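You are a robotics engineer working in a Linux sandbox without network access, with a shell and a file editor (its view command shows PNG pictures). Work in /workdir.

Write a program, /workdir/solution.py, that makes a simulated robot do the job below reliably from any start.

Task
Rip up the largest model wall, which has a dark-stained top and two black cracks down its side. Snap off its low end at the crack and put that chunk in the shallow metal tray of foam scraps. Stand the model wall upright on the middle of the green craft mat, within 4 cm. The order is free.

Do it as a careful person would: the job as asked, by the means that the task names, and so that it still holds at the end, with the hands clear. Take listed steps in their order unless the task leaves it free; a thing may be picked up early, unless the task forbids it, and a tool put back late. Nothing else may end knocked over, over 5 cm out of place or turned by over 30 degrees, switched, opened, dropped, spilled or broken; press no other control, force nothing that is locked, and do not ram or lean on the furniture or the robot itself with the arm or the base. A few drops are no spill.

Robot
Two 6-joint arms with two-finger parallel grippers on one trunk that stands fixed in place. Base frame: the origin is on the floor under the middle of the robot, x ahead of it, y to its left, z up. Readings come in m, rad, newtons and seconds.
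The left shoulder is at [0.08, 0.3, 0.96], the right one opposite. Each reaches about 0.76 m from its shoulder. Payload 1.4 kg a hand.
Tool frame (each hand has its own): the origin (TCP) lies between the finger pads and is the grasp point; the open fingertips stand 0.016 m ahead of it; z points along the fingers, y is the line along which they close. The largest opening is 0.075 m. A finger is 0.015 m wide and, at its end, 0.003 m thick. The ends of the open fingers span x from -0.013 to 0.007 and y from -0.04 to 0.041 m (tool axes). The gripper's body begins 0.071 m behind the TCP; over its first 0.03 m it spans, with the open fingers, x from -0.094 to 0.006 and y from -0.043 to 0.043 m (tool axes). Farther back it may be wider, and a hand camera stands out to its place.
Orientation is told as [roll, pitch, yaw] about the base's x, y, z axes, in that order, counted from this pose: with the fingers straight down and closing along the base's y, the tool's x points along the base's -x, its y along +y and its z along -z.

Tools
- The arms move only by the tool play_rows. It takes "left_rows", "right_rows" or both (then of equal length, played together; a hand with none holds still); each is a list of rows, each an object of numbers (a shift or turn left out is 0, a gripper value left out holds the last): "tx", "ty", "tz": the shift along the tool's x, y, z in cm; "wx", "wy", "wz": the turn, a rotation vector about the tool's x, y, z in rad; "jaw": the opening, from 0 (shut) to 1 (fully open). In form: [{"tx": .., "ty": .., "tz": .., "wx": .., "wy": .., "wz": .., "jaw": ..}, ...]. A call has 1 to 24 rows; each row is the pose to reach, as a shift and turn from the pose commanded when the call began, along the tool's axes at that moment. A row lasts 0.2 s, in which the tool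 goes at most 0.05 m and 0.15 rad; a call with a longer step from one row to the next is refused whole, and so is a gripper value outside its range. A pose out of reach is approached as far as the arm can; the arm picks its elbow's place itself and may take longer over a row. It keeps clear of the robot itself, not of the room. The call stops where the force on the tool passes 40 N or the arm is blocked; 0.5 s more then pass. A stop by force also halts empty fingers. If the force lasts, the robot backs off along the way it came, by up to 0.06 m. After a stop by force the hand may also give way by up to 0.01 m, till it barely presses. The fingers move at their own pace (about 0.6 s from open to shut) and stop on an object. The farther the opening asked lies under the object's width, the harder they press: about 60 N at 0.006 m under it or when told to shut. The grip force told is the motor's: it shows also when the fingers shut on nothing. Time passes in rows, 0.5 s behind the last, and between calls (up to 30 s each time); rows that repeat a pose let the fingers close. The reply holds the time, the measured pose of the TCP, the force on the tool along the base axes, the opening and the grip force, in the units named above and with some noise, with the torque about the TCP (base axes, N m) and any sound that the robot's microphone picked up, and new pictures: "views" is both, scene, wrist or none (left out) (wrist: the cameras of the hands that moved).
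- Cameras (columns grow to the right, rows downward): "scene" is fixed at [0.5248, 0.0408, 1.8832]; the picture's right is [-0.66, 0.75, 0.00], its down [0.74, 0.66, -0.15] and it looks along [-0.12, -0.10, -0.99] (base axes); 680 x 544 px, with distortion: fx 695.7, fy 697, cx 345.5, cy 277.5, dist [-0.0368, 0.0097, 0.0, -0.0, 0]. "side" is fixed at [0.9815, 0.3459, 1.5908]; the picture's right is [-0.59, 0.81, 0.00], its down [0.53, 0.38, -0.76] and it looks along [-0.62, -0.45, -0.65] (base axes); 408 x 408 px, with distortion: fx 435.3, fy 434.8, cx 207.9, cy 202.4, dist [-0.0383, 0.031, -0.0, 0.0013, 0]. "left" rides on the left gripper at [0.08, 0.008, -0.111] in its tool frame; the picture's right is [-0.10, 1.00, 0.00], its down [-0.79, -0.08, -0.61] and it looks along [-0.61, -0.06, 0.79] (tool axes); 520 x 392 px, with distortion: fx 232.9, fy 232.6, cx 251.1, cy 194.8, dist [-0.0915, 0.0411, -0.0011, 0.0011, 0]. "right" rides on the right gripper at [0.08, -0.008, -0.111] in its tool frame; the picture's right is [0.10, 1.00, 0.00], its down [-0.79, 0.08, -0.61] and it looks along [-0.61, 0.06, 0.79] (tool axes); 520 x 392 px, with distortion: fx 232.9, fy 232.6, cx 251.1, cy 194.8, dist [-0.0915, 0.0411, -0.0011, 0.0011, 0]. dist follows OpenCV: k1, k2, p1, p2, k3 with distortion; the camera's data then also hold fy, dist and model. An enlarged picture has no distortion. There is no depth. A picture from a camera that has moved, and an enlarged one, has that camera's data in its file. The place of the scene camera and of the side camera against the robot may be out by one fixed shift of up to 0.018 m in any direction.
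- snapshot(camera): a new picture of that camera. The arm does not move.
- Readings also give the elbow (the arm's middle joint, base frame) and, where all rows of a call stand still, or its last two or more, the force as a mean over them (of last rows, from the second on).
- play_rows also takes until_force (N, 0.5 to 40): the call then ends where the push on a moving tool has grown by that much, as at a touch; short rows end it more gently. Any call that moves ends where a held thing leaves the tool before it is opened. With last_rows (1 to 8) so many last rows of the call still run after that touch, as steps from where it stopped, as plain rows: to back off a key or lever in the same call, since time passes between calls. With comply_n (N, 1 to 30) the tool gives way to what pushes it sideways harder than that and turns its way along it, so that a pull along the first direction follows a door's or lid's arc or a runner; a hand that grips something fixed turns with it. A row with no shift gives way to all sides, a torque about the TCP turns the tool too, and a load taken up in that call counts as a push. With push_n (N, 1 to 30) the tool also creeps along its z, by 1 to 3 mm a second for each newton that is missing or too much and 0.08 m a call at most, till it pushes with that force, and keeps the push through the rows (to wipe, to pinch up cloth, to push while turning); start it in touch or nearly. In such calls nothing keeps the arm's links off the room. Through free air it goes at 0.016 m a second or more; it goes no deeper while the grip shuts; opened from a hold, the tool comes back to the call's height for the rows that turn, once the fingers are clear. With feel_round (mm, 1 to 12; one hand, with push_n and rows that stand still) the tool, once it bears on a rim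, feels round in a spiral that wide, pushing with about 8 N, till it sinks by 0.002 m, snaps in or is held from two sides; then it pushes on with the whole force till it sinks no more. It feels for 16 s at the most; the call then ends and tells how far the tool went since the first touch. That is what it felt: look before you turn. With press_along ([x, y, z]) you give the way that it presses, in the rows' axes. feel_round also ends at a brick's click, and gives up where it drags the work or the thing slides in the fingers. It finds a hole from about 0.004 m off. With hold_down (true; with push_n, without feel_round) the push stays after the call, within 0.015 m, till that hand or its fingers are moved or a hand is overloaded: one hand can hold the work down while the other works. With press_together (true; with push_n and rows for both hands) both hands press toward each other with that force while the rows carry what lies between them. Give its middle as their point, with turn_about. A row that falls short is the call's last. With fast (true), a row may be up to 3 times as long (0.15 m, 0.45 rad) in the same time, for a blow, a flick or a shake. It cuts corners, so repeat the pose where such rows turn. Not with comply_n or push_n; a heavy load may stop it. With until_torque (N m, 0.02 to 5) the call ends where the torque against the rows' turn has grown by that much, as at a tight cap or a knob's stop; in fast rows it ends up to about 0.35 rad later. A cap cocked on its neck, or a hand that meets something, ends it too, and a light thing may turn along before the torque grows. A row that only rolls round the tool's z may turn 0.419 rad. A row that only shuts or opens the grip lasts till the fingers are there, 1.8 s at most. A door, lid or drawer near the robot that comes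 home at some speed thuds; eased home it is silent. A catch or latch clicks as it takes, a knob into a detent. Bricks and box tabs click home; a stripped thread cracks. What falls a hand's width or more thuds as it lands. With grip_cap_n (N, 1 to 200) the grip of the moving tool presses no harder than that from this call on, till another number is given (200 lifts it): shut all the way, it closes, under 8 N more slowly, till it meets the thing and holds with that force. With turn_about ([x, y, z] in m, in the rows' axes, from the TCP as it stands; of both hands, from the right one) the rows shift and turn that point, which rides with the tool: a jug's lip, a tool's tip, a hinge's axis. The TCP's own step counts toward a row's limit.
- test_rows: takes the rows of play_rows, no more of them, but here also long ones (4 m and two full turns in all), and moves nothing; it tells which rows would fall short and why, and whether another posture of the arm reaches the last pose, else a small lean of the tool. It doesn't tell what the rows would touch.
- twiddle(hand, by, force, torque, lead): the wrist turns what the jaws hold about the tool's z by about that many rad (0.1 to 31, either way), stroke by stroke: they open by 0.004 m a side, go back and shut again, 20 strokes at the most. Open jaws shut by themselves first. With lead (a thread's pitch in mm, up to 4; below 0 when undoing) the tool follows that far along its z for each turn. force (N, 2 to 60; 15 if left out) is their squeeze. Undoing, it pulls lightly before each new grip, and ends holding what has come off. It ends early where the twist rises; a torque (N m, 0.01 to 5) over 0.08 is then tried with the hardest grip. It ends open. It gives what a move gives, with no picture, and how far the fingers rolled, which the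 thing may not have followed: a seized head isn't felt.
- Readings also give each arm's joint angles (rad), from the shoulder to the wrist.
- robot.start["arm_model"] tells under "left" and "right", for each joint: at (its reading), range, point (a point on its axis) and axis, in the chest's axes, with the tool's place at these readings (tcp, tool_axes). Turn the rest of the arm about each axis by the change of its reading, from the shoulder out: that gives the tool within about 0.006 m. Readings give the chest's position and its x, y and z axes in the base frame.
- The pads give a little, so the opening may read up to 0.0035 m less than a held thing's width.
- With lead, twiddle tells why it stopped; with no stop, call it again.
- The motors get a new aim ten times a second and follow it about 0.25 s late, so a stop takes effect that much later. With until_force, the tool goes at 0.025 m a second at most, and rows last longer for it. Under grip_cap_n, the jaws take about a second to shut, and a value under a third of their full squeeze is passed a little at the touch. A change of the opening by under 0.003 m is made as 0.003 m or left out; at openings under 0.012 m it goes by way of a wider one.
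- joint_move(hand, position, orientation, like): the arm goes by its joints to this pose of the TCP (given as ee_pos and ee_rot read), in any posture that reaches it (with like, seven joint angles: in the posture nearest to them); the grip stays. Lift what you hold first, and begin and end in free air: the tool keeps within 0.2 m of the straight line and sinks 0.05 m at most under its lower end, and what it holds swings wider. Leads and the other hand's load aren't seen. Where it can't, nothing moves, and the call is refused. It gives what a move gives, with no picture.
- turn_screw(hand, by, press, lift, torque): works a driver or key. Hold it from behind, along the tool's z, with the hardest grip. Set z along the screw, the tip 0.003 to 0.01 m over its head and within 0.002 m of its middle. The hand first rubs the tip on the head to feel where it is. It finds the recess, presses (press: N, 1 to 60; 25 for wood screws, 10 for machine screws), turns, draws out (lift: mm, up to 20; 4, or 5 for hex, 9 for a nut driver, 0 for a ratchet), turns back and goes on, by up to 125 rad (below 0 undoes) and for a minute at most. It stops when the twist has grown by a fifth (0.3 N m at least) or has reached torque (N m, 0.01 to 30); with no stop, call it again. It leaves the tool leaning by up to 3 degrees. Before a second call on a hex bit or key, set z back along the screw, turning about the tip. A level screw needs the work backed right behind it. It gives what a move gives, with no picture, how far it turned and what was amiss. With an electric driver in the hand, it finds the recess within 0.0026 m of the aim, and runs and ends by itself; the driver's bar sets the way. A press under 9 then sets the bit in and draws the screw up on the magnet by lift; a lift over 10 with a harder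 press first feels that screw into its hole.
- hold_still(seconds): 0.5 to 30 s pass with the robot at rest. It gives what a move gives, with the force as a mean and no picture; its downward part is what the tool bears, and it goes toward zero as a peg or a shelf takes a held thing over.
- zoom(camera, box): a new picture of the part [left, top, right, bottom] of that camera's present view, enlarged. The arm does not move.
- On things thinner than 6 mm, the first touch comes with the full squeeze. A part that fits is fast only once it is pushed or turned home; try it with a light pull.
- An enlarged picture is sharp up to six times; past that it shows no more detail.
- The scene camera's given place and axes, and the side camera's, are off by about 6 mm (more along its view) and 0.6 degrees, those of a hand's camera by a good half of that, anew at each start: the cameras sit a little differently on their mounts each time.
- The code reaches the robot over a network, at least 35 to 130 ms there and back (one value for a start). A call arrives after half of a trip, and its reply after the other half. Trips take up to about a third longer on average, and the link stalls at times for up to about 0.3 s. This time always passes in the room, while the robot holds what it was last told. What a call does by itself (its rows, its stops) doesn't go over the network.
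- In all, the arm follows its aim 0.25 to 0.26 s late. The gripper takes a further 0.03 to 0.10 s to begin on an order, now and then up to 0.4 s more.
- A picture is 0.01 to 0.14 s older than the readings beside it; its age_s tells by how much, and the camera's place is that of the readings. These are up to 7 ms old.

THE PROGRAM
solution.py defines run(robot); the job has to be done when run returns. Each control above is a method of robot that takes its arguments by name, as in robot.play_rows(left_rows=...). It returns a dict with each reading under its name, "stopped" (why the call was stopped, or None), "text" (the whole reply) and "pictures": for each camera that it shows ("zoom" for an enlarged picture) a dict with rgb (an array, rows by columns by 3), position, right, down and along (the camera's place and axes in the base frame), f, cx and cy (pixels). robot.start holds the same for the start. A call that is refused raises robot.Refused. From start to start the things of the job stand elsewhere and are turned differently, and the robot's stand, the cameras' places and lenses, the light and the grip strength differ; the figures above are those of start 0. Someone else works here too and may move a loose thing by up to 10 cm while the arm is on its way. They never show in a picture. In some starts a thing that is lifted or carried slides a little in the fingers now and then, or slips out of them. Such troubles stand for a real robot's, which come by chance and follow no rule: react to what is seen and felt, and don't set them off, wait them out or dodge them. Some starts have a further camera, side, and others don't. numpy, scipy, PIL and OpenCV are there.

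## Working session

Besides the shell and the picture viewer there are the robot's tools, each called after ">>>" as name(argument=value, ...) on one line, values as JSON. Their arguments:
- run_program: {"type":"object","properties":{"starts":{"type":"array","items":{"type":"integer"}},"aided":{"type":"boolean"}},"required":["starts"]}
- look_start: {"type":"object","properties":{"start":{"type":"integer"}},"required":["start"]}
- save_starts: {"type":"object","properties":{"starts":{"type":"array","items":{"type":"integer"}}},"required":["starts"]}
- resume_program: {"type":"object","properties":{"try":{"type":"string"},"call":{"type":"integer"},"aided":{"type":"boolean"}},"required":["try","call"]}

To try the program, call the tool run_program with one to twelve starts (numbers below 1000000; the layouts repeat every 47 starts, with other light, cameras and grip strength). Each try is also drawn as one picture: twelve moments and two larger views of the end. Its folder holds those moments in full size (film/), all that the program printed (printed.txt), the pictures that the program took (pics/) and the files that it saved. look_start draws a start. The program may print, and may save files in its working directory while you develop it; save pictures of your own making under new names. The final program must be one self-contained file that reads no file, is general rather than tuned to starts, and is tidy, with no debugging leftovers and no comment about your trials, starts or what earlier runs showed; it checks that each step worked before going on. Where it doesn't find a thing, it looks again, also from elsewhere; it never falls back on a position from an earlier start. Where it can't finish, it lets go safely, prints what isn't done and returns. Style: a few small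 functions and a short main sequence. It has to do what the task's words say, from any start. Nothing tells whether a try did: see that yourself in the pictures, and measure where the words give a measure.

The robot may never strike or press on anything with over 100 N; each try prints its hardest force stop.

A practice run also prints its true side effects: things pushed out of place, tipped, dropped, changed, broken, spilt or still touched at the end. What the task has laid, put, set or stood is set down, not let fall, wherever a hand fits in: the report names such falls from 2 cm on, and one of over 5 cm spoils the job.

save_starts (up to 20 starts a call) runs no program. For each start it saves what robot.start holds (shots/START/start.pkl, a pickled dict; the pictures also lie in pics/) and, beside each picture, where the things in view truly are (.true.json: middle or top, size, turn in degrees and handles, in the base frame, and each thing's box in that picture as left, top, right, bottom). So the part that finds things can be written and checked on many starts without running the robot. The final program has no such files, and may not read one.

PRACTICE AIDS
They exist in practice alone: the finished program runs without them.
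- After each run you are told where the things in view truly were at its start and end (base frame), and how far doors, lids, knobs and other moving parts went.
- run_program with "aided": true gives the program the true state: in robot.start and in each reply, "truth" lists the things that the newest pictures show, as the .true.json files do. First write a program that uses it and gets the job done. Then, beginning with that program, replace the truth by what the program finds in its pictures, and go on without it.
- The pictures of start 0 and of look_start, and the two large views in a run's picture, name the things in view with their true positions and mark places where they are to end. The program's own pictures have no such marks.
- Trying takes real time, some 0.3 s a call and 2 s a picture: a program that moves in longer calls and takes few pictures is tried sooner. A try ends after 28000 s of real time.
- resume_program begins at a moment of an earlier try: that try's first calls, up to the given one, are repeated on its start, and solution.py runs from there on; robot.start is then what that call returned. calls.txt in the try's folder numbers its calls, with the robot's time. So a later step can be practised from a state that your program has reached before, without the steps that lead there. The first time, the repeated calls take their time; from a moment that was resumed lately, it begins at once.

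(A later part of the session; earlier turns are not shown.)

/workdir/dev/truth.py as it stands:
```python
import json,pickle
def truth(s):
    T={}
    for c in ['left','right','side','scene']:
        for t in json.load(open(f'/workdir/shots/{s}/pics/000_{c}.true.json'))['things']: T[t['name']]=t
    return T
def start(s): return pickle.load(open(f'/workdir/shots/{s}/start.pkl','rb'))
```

View /workdir/start0/pics/000_scene.png

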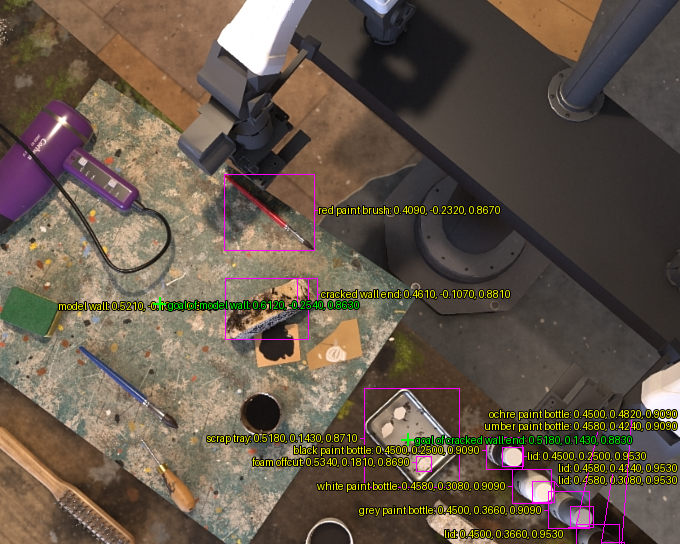

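```bash
cd /workdir && ls runs/009_start0 runs/009_start0/film; cat runs/009_start0/printed.txt | cut -c1-170; sed -n 1,12p runs/009_start0/calls.txt | cut -c1-200
```

```text
runs/009_start0:
calls.txt
film
film.png
pics
printed.txt
solution.py

runs/009_start0/film:
00_0s.png
01_8s.png
02_20s.png
03_36s.png
04_57s.png
05_63s.png
06_80s.png
07_95s.png
08_115s.png
09_130s.png
10_149s.png
11_160s.png
mat 0.50 [ 605. -235.  863.] [ 0.  0. 96.]
wall 0.97 [ 520.4 -116.6  862.8] [  1.1   0.1 -20.5]
plan left [180.  55.   0.   0.]
   cal left 0.79 [1.   1.   2.25]
  left eye 0.85 [ 530.  -136.3  865.3] [  4.7  -3.2 -19.2]
wall 0.97 [ 520.3 -116.6  862.8] [  1.1   0.1 -20.5]
   cal left 0.71 [1.5  1.   2.25]
  left eye 0.90 [ 511.6 -131.9  874.3] [ -0.2   2.  -23.8]
wall 0.97 [ 520.3 -116.6  862.8] [  1.1   0.1 -20.5]
  grip 0.0364 [ 0.4  1.  -2.5] offset [ -8.8 -15.3  11.5]
   sink [  0.2  -0.8 -16.1] [0.5, -0.9, 1.9] time_s: 48.0
   sink [ 1.1 -1.4 -0.6] [2.7, -1.8, 3.1] time_s: 49.9
wall 0.98 [ 454.1 -144.2  863. ] [  0.1  -0.2 -85.3]
tray 0.83 [517. 159. 879.] [ 0.  0. 84.]
   cal right 0.91 [-1.5  2.5 -2.5]
  right eye 0.91 [ 456.3 -150.5  861.2] [  0.4   1.7 -85.5]
  grip 0.0364 [ 0.1  0.1 -1.7] offset [ 2.1 -6.3 -1.7]
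  left eye 0.88 [ 454.8 -165.7  872.8] [  7.8  -2.4 -84.5]
      rel [-103.6    5.   100.8] [ 0.7  1.7 -0.8]
  left eye 0.87 [ 455.2 -164.1  873.1] [  7.9  -2.3 -84.2]
      rel [-86.3   5.7  72.7] [-0.4 -0.1 -0.3]
  left eye 0.84 [ 454.2 -163.8  873.5] [  7.1  -2.5 -84.9]
      rel [-81.7   4.2  50.1] [0.9 0.4 0.6]
  left eye 0.81 [ 454.  -166.5  873.7] [  7.1  -3.5 -85.6]
      rel [-79.5   1.7  36.8] [-0.1  1.1  0.5]
  left eye 0.81 [ 451.  -164.7  873.4] [  5.7  -3.2 -87.2]
      rel [-71.8   0.7  19.7] [ 1.4 -0.6  1.6]
  bend 5 0.036 0.036 -0.54 0.42 [4.8, -1.7, 1.8]
  bend 10 0.036 0.036 -1.06 0.99 [7.3, -1.4, 0.5]
  bend 15 0.0364 0.0364 -1.4 1.32 [6.3, -0.6, 0.8]
  bend 20 0.0367 0.0364 -1.85 1.75 [3.5, 0.9, 0.3]
  bend 25 0.0367 0.0364 -0.09 0.04 [5.1, -4.5, -0.1]
  bend 30 0.0367 0.0364 -0.12 0.0 [4.2, -4.0, 0.4]
  pulled 0.0367 [2.5, -2.3, 0.1]
tray goal [514.1 138.5 896. ] [-180.   25. -130.]
  offset [-0.0029 -0.0205  0.008 ]
   !! left None [ 0.001  0.002 -0.026] [-0.1, -0.3, 1.3]
   sink [  0.2  -0.8 -16.1] [-0.1, -0.3, 1.3] time_s: 120.2
   sink [ 1.5 -0.4 -9.6] [2.9, -1.6, 5.8] time_s: 122.0
   sink [ 0.  -0.1  0.1] [3.5, -2.3, 5.3] time_s: 123.8
tray 0.84 [517. 159. 879.] [ 0.  0. 84.]
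wall 0.98 [ 456.2 -141.7  862.9] [ -0.    0.1 -82.8]
plan right [ 0. 30.  0.  0.]
   cal right 0.90 [-1.25  2.75 -3.  ]
  right eye 0.89 [ 458.8 -147.4  859.8] [  1.3   2.2 -82.9]
  grip 0.0364 [-0.5 -0.5 -2.3] offset [ 2.6 -5.6 -3.1]
   sink [-0.3  0.1 -8.2] [1.7, 0.1, 4.0] time_s: 152.0
   sink [0.  0.1 0.2] [7.9, 0.4, 5.9] time_s: 153.8
wall 0.98 [ 597.9 -217.5  862.9] [ 1.000e-01 -4.000e-01  1.798e+02]
1 2.0 s play_rows
2 3.4 s play_rows
3 5.4 s play_rows
4 7.1 s play_rows
5 7.2 s snapshot
6 8.1 s snapshot
7 8.2 s snapshot
8 8.3 s snapshot
9 14.3 s play_rows
10 14.4 s snapshot
11 16.4 s play_rows
12 19.8 s play_rows
```

```bash
cd /workdir && cat runs/009_start1/printed.txt | cut -c1-170 | sed -n 1,60p; echo; cat runs/010_start0/printed.txt | grep -A1 DEPTH | cut -c1-220;  cat runs/010_start1/printed.txt | grep -A1 DEPTH | cut -c1-220; cat runs/008_start1/printed.txt | cut -c1-200 | tail -30
```

```text
mat 0.54 [ 600. -210.  863.] [ 0.   0.  97.5]
wall 0.97 [ 567.6 -137.3  863.2] [ 1.000e-01  2.000e-01 -1.042e+02]
plan right [ 0. 45.  0.  0.]
   cal right 0.65 [-0.25  1.5  -0.75]
  right eye 0.91 [ 577.3 -120.1  863.7] [   0.5    3.3 -105.1]
  grip 0.0363 [-2.1 -1.2 -1.8] offset [ 9.7 17.2  0.5]
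   sink [-0.2  0.6 -8. ] [3.5, -1.1, 4.0] time_s: 24.4
   sink [ 0.   0.1 -0.4] [3.6, -0.9, 3.5] time_s: 26.3
wall 0.97 [ 454.3 -109.6  863.4] [  0.   -0.1 -87.6]
tray 0.97 [480. 170. 879.] [0. 0. 8.]
   cal right 0.72 [-0.25  2.   -1.5 ]
  right eye 0.91 [465.5 -90.4 863.6] [  0.9   3.4 -88.1]
  grip 0.0362 [ 0.7  0.  -0.4] offset [11.2 19.2  0.2]
   cal left 0.85 [-4.75  1.25 -2.25]
  left eye 0.87 [ 472.2 -112.8  881.1] [ 12.5  -3.1 -88.3]
      rel [-96.1   2.  103.8] [-3.5  2.5  0.3]
   cal left 0.85 [-4.75  1.5  -2.5 ]
  left eye 0.85 [ 472.7 -109.   881.2] [ 13.   -3.2 -87.7]
      rel [-83.7  11.4  74. ] [-0.6 -0.3 -0.9]
  left eye 0.83 [ 468.9 -111.2  881.6] [ 12.8  -3.7 -88.3]
      rel [-84.3   9.1  49. ] [0.2 0.6 0.5]
  left eye 0.81 [ 466.6 -112.   882.1] [ 12.3  -4.6 -89.4]
      rel [-78.    3.8  35. ] [0.8 1.  0.9]
  left eye 0.80 [ 463.7 -109.9  881.9] [ 11.   -4.4 -91.7]
      rel [-71.9  -1.5  21.4] [ 1.5 -0.2  2.2]
  bend 5 0.0362 0.0362 -0.58 0.36 [7.4, -1.4, 1.3]
  bend 10 0.0362 0.0362 -0.68 0.41 [-0.4, 2.5, 1.8]
  bend 15 0.0363 0.0363 -1.06 0.76 [3.9, 0.3, 1.8]
  bend 20 0.0365 0.0363 -1.09 0.85 [2.2, 1.1, 4.4]
  bend 25 0.0369 0.0363 -1.35 1.02 [6.1, -0.7, 2.6]
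  bend 30 0.0373 0.0363 -0.84 0.73 [-1.6, 2.2, 3.7]
   !! left None [-0.011 -0.023  0.004] [2.2, -7.0, -0.7]
  pulled 0.0372 [2.2, -7.0, -0.7]
   !! right stopped in row 1 (left hand): the held thing left the tool; the commanded pose is now the measured one [-0.003  0.011  0.003] [1.0, 0.5, 0.4]
Trouble: the right arm was stopped: stopped in row 1 (left hand): the held thing left the tool; the commanded pose is now the measured one
   sink [ 12.4  17.6 -12.6] [-0.9, 0.3, 1.8] time_s: 75.6
   sink [ 3.9 -2.6 -0.3] [-1.1, -0.2, 3.0] time_s: 77.4
   !! left None [ 0.01   0.019 -0.027] [0.2, -0.3, -3.3]
mat 0.53 [ 600. -210.  863.] [ 0.   0.  97.5]
wall 0.98 [ 453.7 -106.5  863.2] [  0.1  -0.2 -97. ]
tray 0.97 [480. 170. 879.] [0. 0. 8.]
  right eye 0.92 [464.2 -88.5 863.3] [ -0.1   2.8 -97. ]
  grip 0.0363 [ 0.4  0.2 -0.3] offset [10.5 18.   0.1]
  left eye 0.87 [ 467.8 -121.7  873.5] [ 12.   -4.1 -96. ]
      rel [-105.4   21.8  127.2] [-2.3  3.6 -0.9]
  left eye 0.80 [ 466.8 -115.2  879.7] [ 13.4  -3.4 -95. ]
      rel [-82.2  15.8  66.5] [-1.5 -1.  -0.4]
  left eye 0.77 [ 464.5 -120.9  880.5] [ 13.4  -3.9 -95.9]
      rel [-87.5   8.3  50.7] [0.3 0.7 0.9]
  left eye 0.74 [ 464.7 -114.1  880.6] [ 13.4  -3.  -96. ]
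      rel [-72.4   3.3  33.6] [-0.3 -0.8  0.2]
  left eye 0.70 [ 463.6 -109.1  879.5] [ 12.5  -2.8 -95.8]
      rel [-70.2   2.2  20.5] [ 1.1 -0.2 -0.2]
  bend 5 0.0363 0.0362 -0.55 0.37 [6.8, -1.9, 0.0]
  bend 10 0.0363 0.0362 -0.88 0.68 [8.6, -2.9, 0.8]
  bend 15 0.0365 0.0363 -1.1 0.97 [5.8, -1.3, 0.8]
  bend 20 0.037 0.0364 -1.51 1.28 [7.3, -0.4, 0.4]
  bend 25 0.0375 0.0366 -1.3 1.23 [5.2, -0.1, 0.8]
  bend 30 0.0383 0.0366 -1.04 0.97 [4.4, -0.8, 1.0]
  pulled 0.0383 [2.5, -5.4, -1.6]

DEPTH -0.0075 [-79.1  -1.1  20.9] 0.8 [-76.   -1.8  20. ] 0.8
    [0.036, (-7, 0.82, 0.036, -1.0), (7, -1.05, 0.036, 1.0)]
DEPTH -0.005 [-80.1  -0.2  20.5] 0.81 [-74.7  -1.2  19.6] 0.8
    [0.0364, (-7, 0.89, 0.0364, -1.0), (7, -0.93, 0.036, 1.0)]
DEPTH -0.0025 [-78.5   2.   20.3] 0.81 [-77.    1.7  19.8] 0.8
    [0.036, (-7, 0.97, 0.036, -1.0), (7, -1.03, 0.036, 1.0)]
DEPTH 0 [-73.6   0.3  19.8] 0.8 [-72.5   0.   19.5] 0.8
    [0.0364, (-7, 0.92, 0.0364, -1.0), (7, -0.91, 0.036, 1.0)]
DEPTH 0.0025 [-72.8  -1.3  19. ] 0.81 [-70.8  -1.8  18.3] 0.8
    [0.0364, (-7, 0.92, 0.0364, -1.0), (7, -0.8, 0.0364, 1.0)]
DEPTH -0.0075 [-85.1   1.   20.3] 0.8 [-82.2   0.7  19.8] 0.81
    [0.0]
DEPTH -0.005 [-77.9  -0.5  22. ] 0.8 [-76.3   0.3  21.5] 0.8
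    [0.0363, (-7, 0.9, 0.0363, -1.0), (7, -0.84, 0.0362, 0.0)]
DEPTH -0.0025 [-74.1  -0.1  22.2] 0.8 [-72.9  -0.1  21.8] 0.81
    [0.0361, (-7, 0.85, 0.0362, 0.0), (7, -0.71, 0.0361, 1.0)]
DEPTH 0 [-75.1  -0.   19.7] 0.81 [-73.4  -0.3  19.2] 0.81
    [0.0363, (-7, 0.88, 0.0363, -1.0), (7, -0.7, 0.0361, 1.0)]
DEPTH 0.0025 [-73.9   0.4  20.1] 0.8 [-72.9   0.2  19.6] 0.8
    [0.0362, (-7, 0.89, 0.0362, -1.0), (7, -0.6, 0.0361, 1.0)]
    rel [-113.1    4.1   96.4] [-3.   4.5 -2.4]
left 0.85 [ 478.1 -146.5  880.9] [  3.9  -5.1 -80.3]
    rel [-82.7   6.7  73. ] [-0.6  0.3 -1. ]
left 0.83 [ 475.  -149.8  880.8] [  2.9  -5.8 -81.2]
    rel [-83.3   3.4  52.2] [1.1 0.7 0.6]
left 0.82 [ 473.  -150.   881.3] [  2.3  -6.4 -81.9]
    rel [-77.7   1.8  36. ] [0.8 0.5 0.6]
left 0.84 [ 469.8 -149.5  881.5] [  1.4  -6.1 -83.3]
    rel [-73.6   1.5  19.8] [ 1.3 -0.5  1.3]
pinch 0.0363 0.0362 [-0.5, 1.0, 1.3] [5.2, -1.5, 1.1]
   truth pinched cracked wall end [0.465, -0.068, 0.88] -84.0 1
   truth pinched model wall [0.473, -0.132, 0.896] -83.0 1
5 0.0364 0.0362 [-6.9, 2.7, 0.2] [0.03, 0.09, 0.44] [4.6, 0.5, 0.3] [-0.06, -0.09, -0.32] [] [0.4 0.  2.2]
   truth bend cracked wall end [0.467, -0.067, 0.881] -86.0 1
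   truth bend model wall [0.473, -0.131, 0.896] -84.0 2
10 0.0365 0.0362 [-6.8, 1.8, 0.3] [0.04, 0.1, 0.74] [3.8, 0.5, 0.9] [-0.08, -0.02, -0.62] [] [0.9 0.3 3.4]
   truth bend cracked wall end [0.469, -0.065, 0.882] -90.0 1
   truth bend model wall [0.473, -0.131, 0.897] -86.0 2
15 0.0367 0.0362 [-8.7, 2.5, 0.7] [0.14, 0.06, 0.77] [3.0, 1.9, 1.2] [-0.12, 0.03, -0.72] [] [1.  0.  2.8]
   truth bend cracked wall end [0.47, -0.063, 0.882] -96.0 2
   truth bend model wall [0.473, -0.13, 0.897] -86.0 3
20 0.036 0.0362 [-7.4, 3.1, 0.4] [0.04, -0.05, 0.1] [4.9, -0.1, 1.1] [0.07, 0.01, 0.01] [] [ 1.  -1.2  1.2]
   truth bend cracked wall end [0.471, -0.061, 0.882] -103.0 1
   truth bend model wall [0.472, -0.13, 0.897] -84.0 1
25 0.036 0.0362 [2.7, -1.7, 0.7] [0.1, -0.03, 0.09] [4.1, 0.0, 1.0] [0.08, 0.1, -0.03] [] [ 0.4 -1.7  0.7]
   truth bend cracked wall end [0.473, -0.061, 0.883] -108.0 2
   truth bend model wall [0.472, -0.13, 0.896] -84.0 1
pulled 0.036 0.0362 [10.7, -5.4, 0.2]
   truth pulled cracked wall end [0.466, -0.035, 0.883] -109.0 3
   truth pulled model wall [0.472, -0.13, 0.896] -84.0 1
```

```bash
cd /workdir && tail -n 8 runs/010_start0/printed.txt | cut -c1-700; echo ----; tail -n 8 runs/010_start1/printed.txt | cut -c1-700; python3 - <<'E'
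import sys; sys.path.insert(0,'dev')
from truth import *
T=truth(0)
for k,v in T.items(): print(k,{a:b for a,b in v.items() if a not in('name','box')})
print([k for k in start(0)])
E
nproc
```

```text
    [0.036, (-7, 0.97, 0.036, -1.0), (7, -1.03, 0.036, 1.0)]
DEPTH 0 [-73.6   0.3  19.8] 0.8 [-72.5   0.   19.5] 0.8
    [0.0364, (-7, 0.92, 0.0364, -1.0), (7, -0.91, 0.036, 1.0)]
DEPTH 0.0025 [-72.8  -1.3  19. ] 0.81 [-70.8  -1.8  18.3] 0.8
    [0.0364, (-7, 0.92, 0.0364, -1.0), (7, -0.8, 0.0364, 1.0)]
["left joints allow a turn about the tool's z of: [1.222, -2.793]"]
   !! left None [-0.24  -0.039 -0.087] [-4.5, 3.2, -1.4]
["left hand out of reach, approached as far as the arm can: row 3 (row 3: the arm can't take that pose from this posture; short by 0.024 m and 0.0 rad)", "left joints allow a turn about the tool's z of: [1.222, 0.0]"]
----
    [0.0361, (-7, 0.85, 0.0362, 0.0), (7, -0.71, 0.0361, 1.0)]
DEPTH 0 [-75.1  -0.   19.7] 0.81 [-73.4  -0.3  19.2] 0.81
    [0.0363, (-7, 0.88, 0.0363, -1.0), (7, -0.7, 0.0361, 1.0)]
DEPTH 0.0025 [-73.9   0.4  20.1] 0.8 [-72.9   0.2  19.6] 0.8
    [0.0362, (-7, 0.89, 0.0362, -1.0), (7, -0.6, 0.0361, 1.0)]
["left joints allow a turn about the tool's z of: [1.047, -2.967]"]
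   !! left None [-0.22  -0.034 -0.083] [-5.7, 2.9, -1.8]
["left hand out of reach, approached as far as the arm can: row 3 (row 3: the arm can't take that pose from this posture; short by 0.006 m and 0.0 rad)", "left joints allow a turn about the tool's z of: [0.0, 0.0]"]
cracked wall end {'centre': [0.461, -0.107, 0.881], 'size': [0.014, 0.037, 0.034], 'yaw': -20.0, 'tilt': 4, 'foot_top_z': [0.863, 0.9]}
scrap tray {'centre': [0.518, 0.143, 0.871], 'size': [0.12, 0.085, 0.022], 'yaw': 83.0, 'tilt': 0, 'foot_top_z': [0.86, 0.882]}
model wall {'centre': [0.521, -0.131, 0.896], 'size': [0.122, 0.037, 0.064], 'yaw': -20.0, 'tilt': 4, 'foot_top_z': [0.863, 0.93]}
middle of the craft mat {'top': [0.612, -0.254, 0.863], 'size': [0.11, 0.11], 'yaw': 90.0}
red paint brush {'centre': [0.409, -0.232, 0.867], 'size': [0.18, 0.009, 0.009], 'yaw': 91.0, 'tilt': 9, 'foot_top_z': [0.86, 0.874]}
black paint bottle {'centre': [0.45, 0.25, 0.909], 'size': [0.036, 0.036, 0.098], 'yaw': 65.0, 'tilt': 0, 'foot_top_z': [0.86, 0.958]}
white paint bottle {'centre': [0.458, 0.308, 0.909], 'size': [0.036, 0.036, 0.098], 'yaw': 77.0, 'tilt': 0, 'foot_top_z': [0.86, 0.958]}
grey paint bottle {'centre': [0.45, 0.366, 0.909], 'size': [0.036, 0.036, 0.098], 'yaw': 89.0, 'tilt': 0, 'foot_top_z': [0.86, 0.958]}
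lid {'centre': [0.45, 0.482, 0.953], 'size': [0.024, 0.024, 0.016], 'yaw': 113.0, 'tilt': 0, 'foot_top_z': [0.945, 0.961]}
umber paint bottle {'centre': [0.458, 0.424, 0.909], 'size': [0.036, 0.036, 0.098], 'yaw': 101.0, 'tilt': 0, 'foot_top_z': [0.86, 0.958]}
ochre paint bottle {'centre': [0.45, 0.482, 0.909], 'size': [0.036, 0.036, 0.098], 'yaw': 113.0, 'tilt': 0, 'foot_top_z': [0.86, 0.958]}
foam offcut {'centre': [0.534, 0.181, 0.869], 'size': [0.021, 0.016, 0.011], 'yaw': -7.0, 'tilt': 0, 'foot_top_z': [0.864, 0.875]}
['stopped', 'text', 'time_s', 'left_ee_pos', 'left_ee_rot', 'left_force', 'left_moment', 'left_gripper_width', 'left_finger_force', 'left_joint angles', 'left_elbow', 'right_ee_pos', 'right_ee_rot', 'right_force', 'right_moment', 'right_gripper_width', 'right_finger_force', 'right_joint angles', 'right_elbow', 'chest position', 'chest axes', 'pictures', 'arm_model']
2
```

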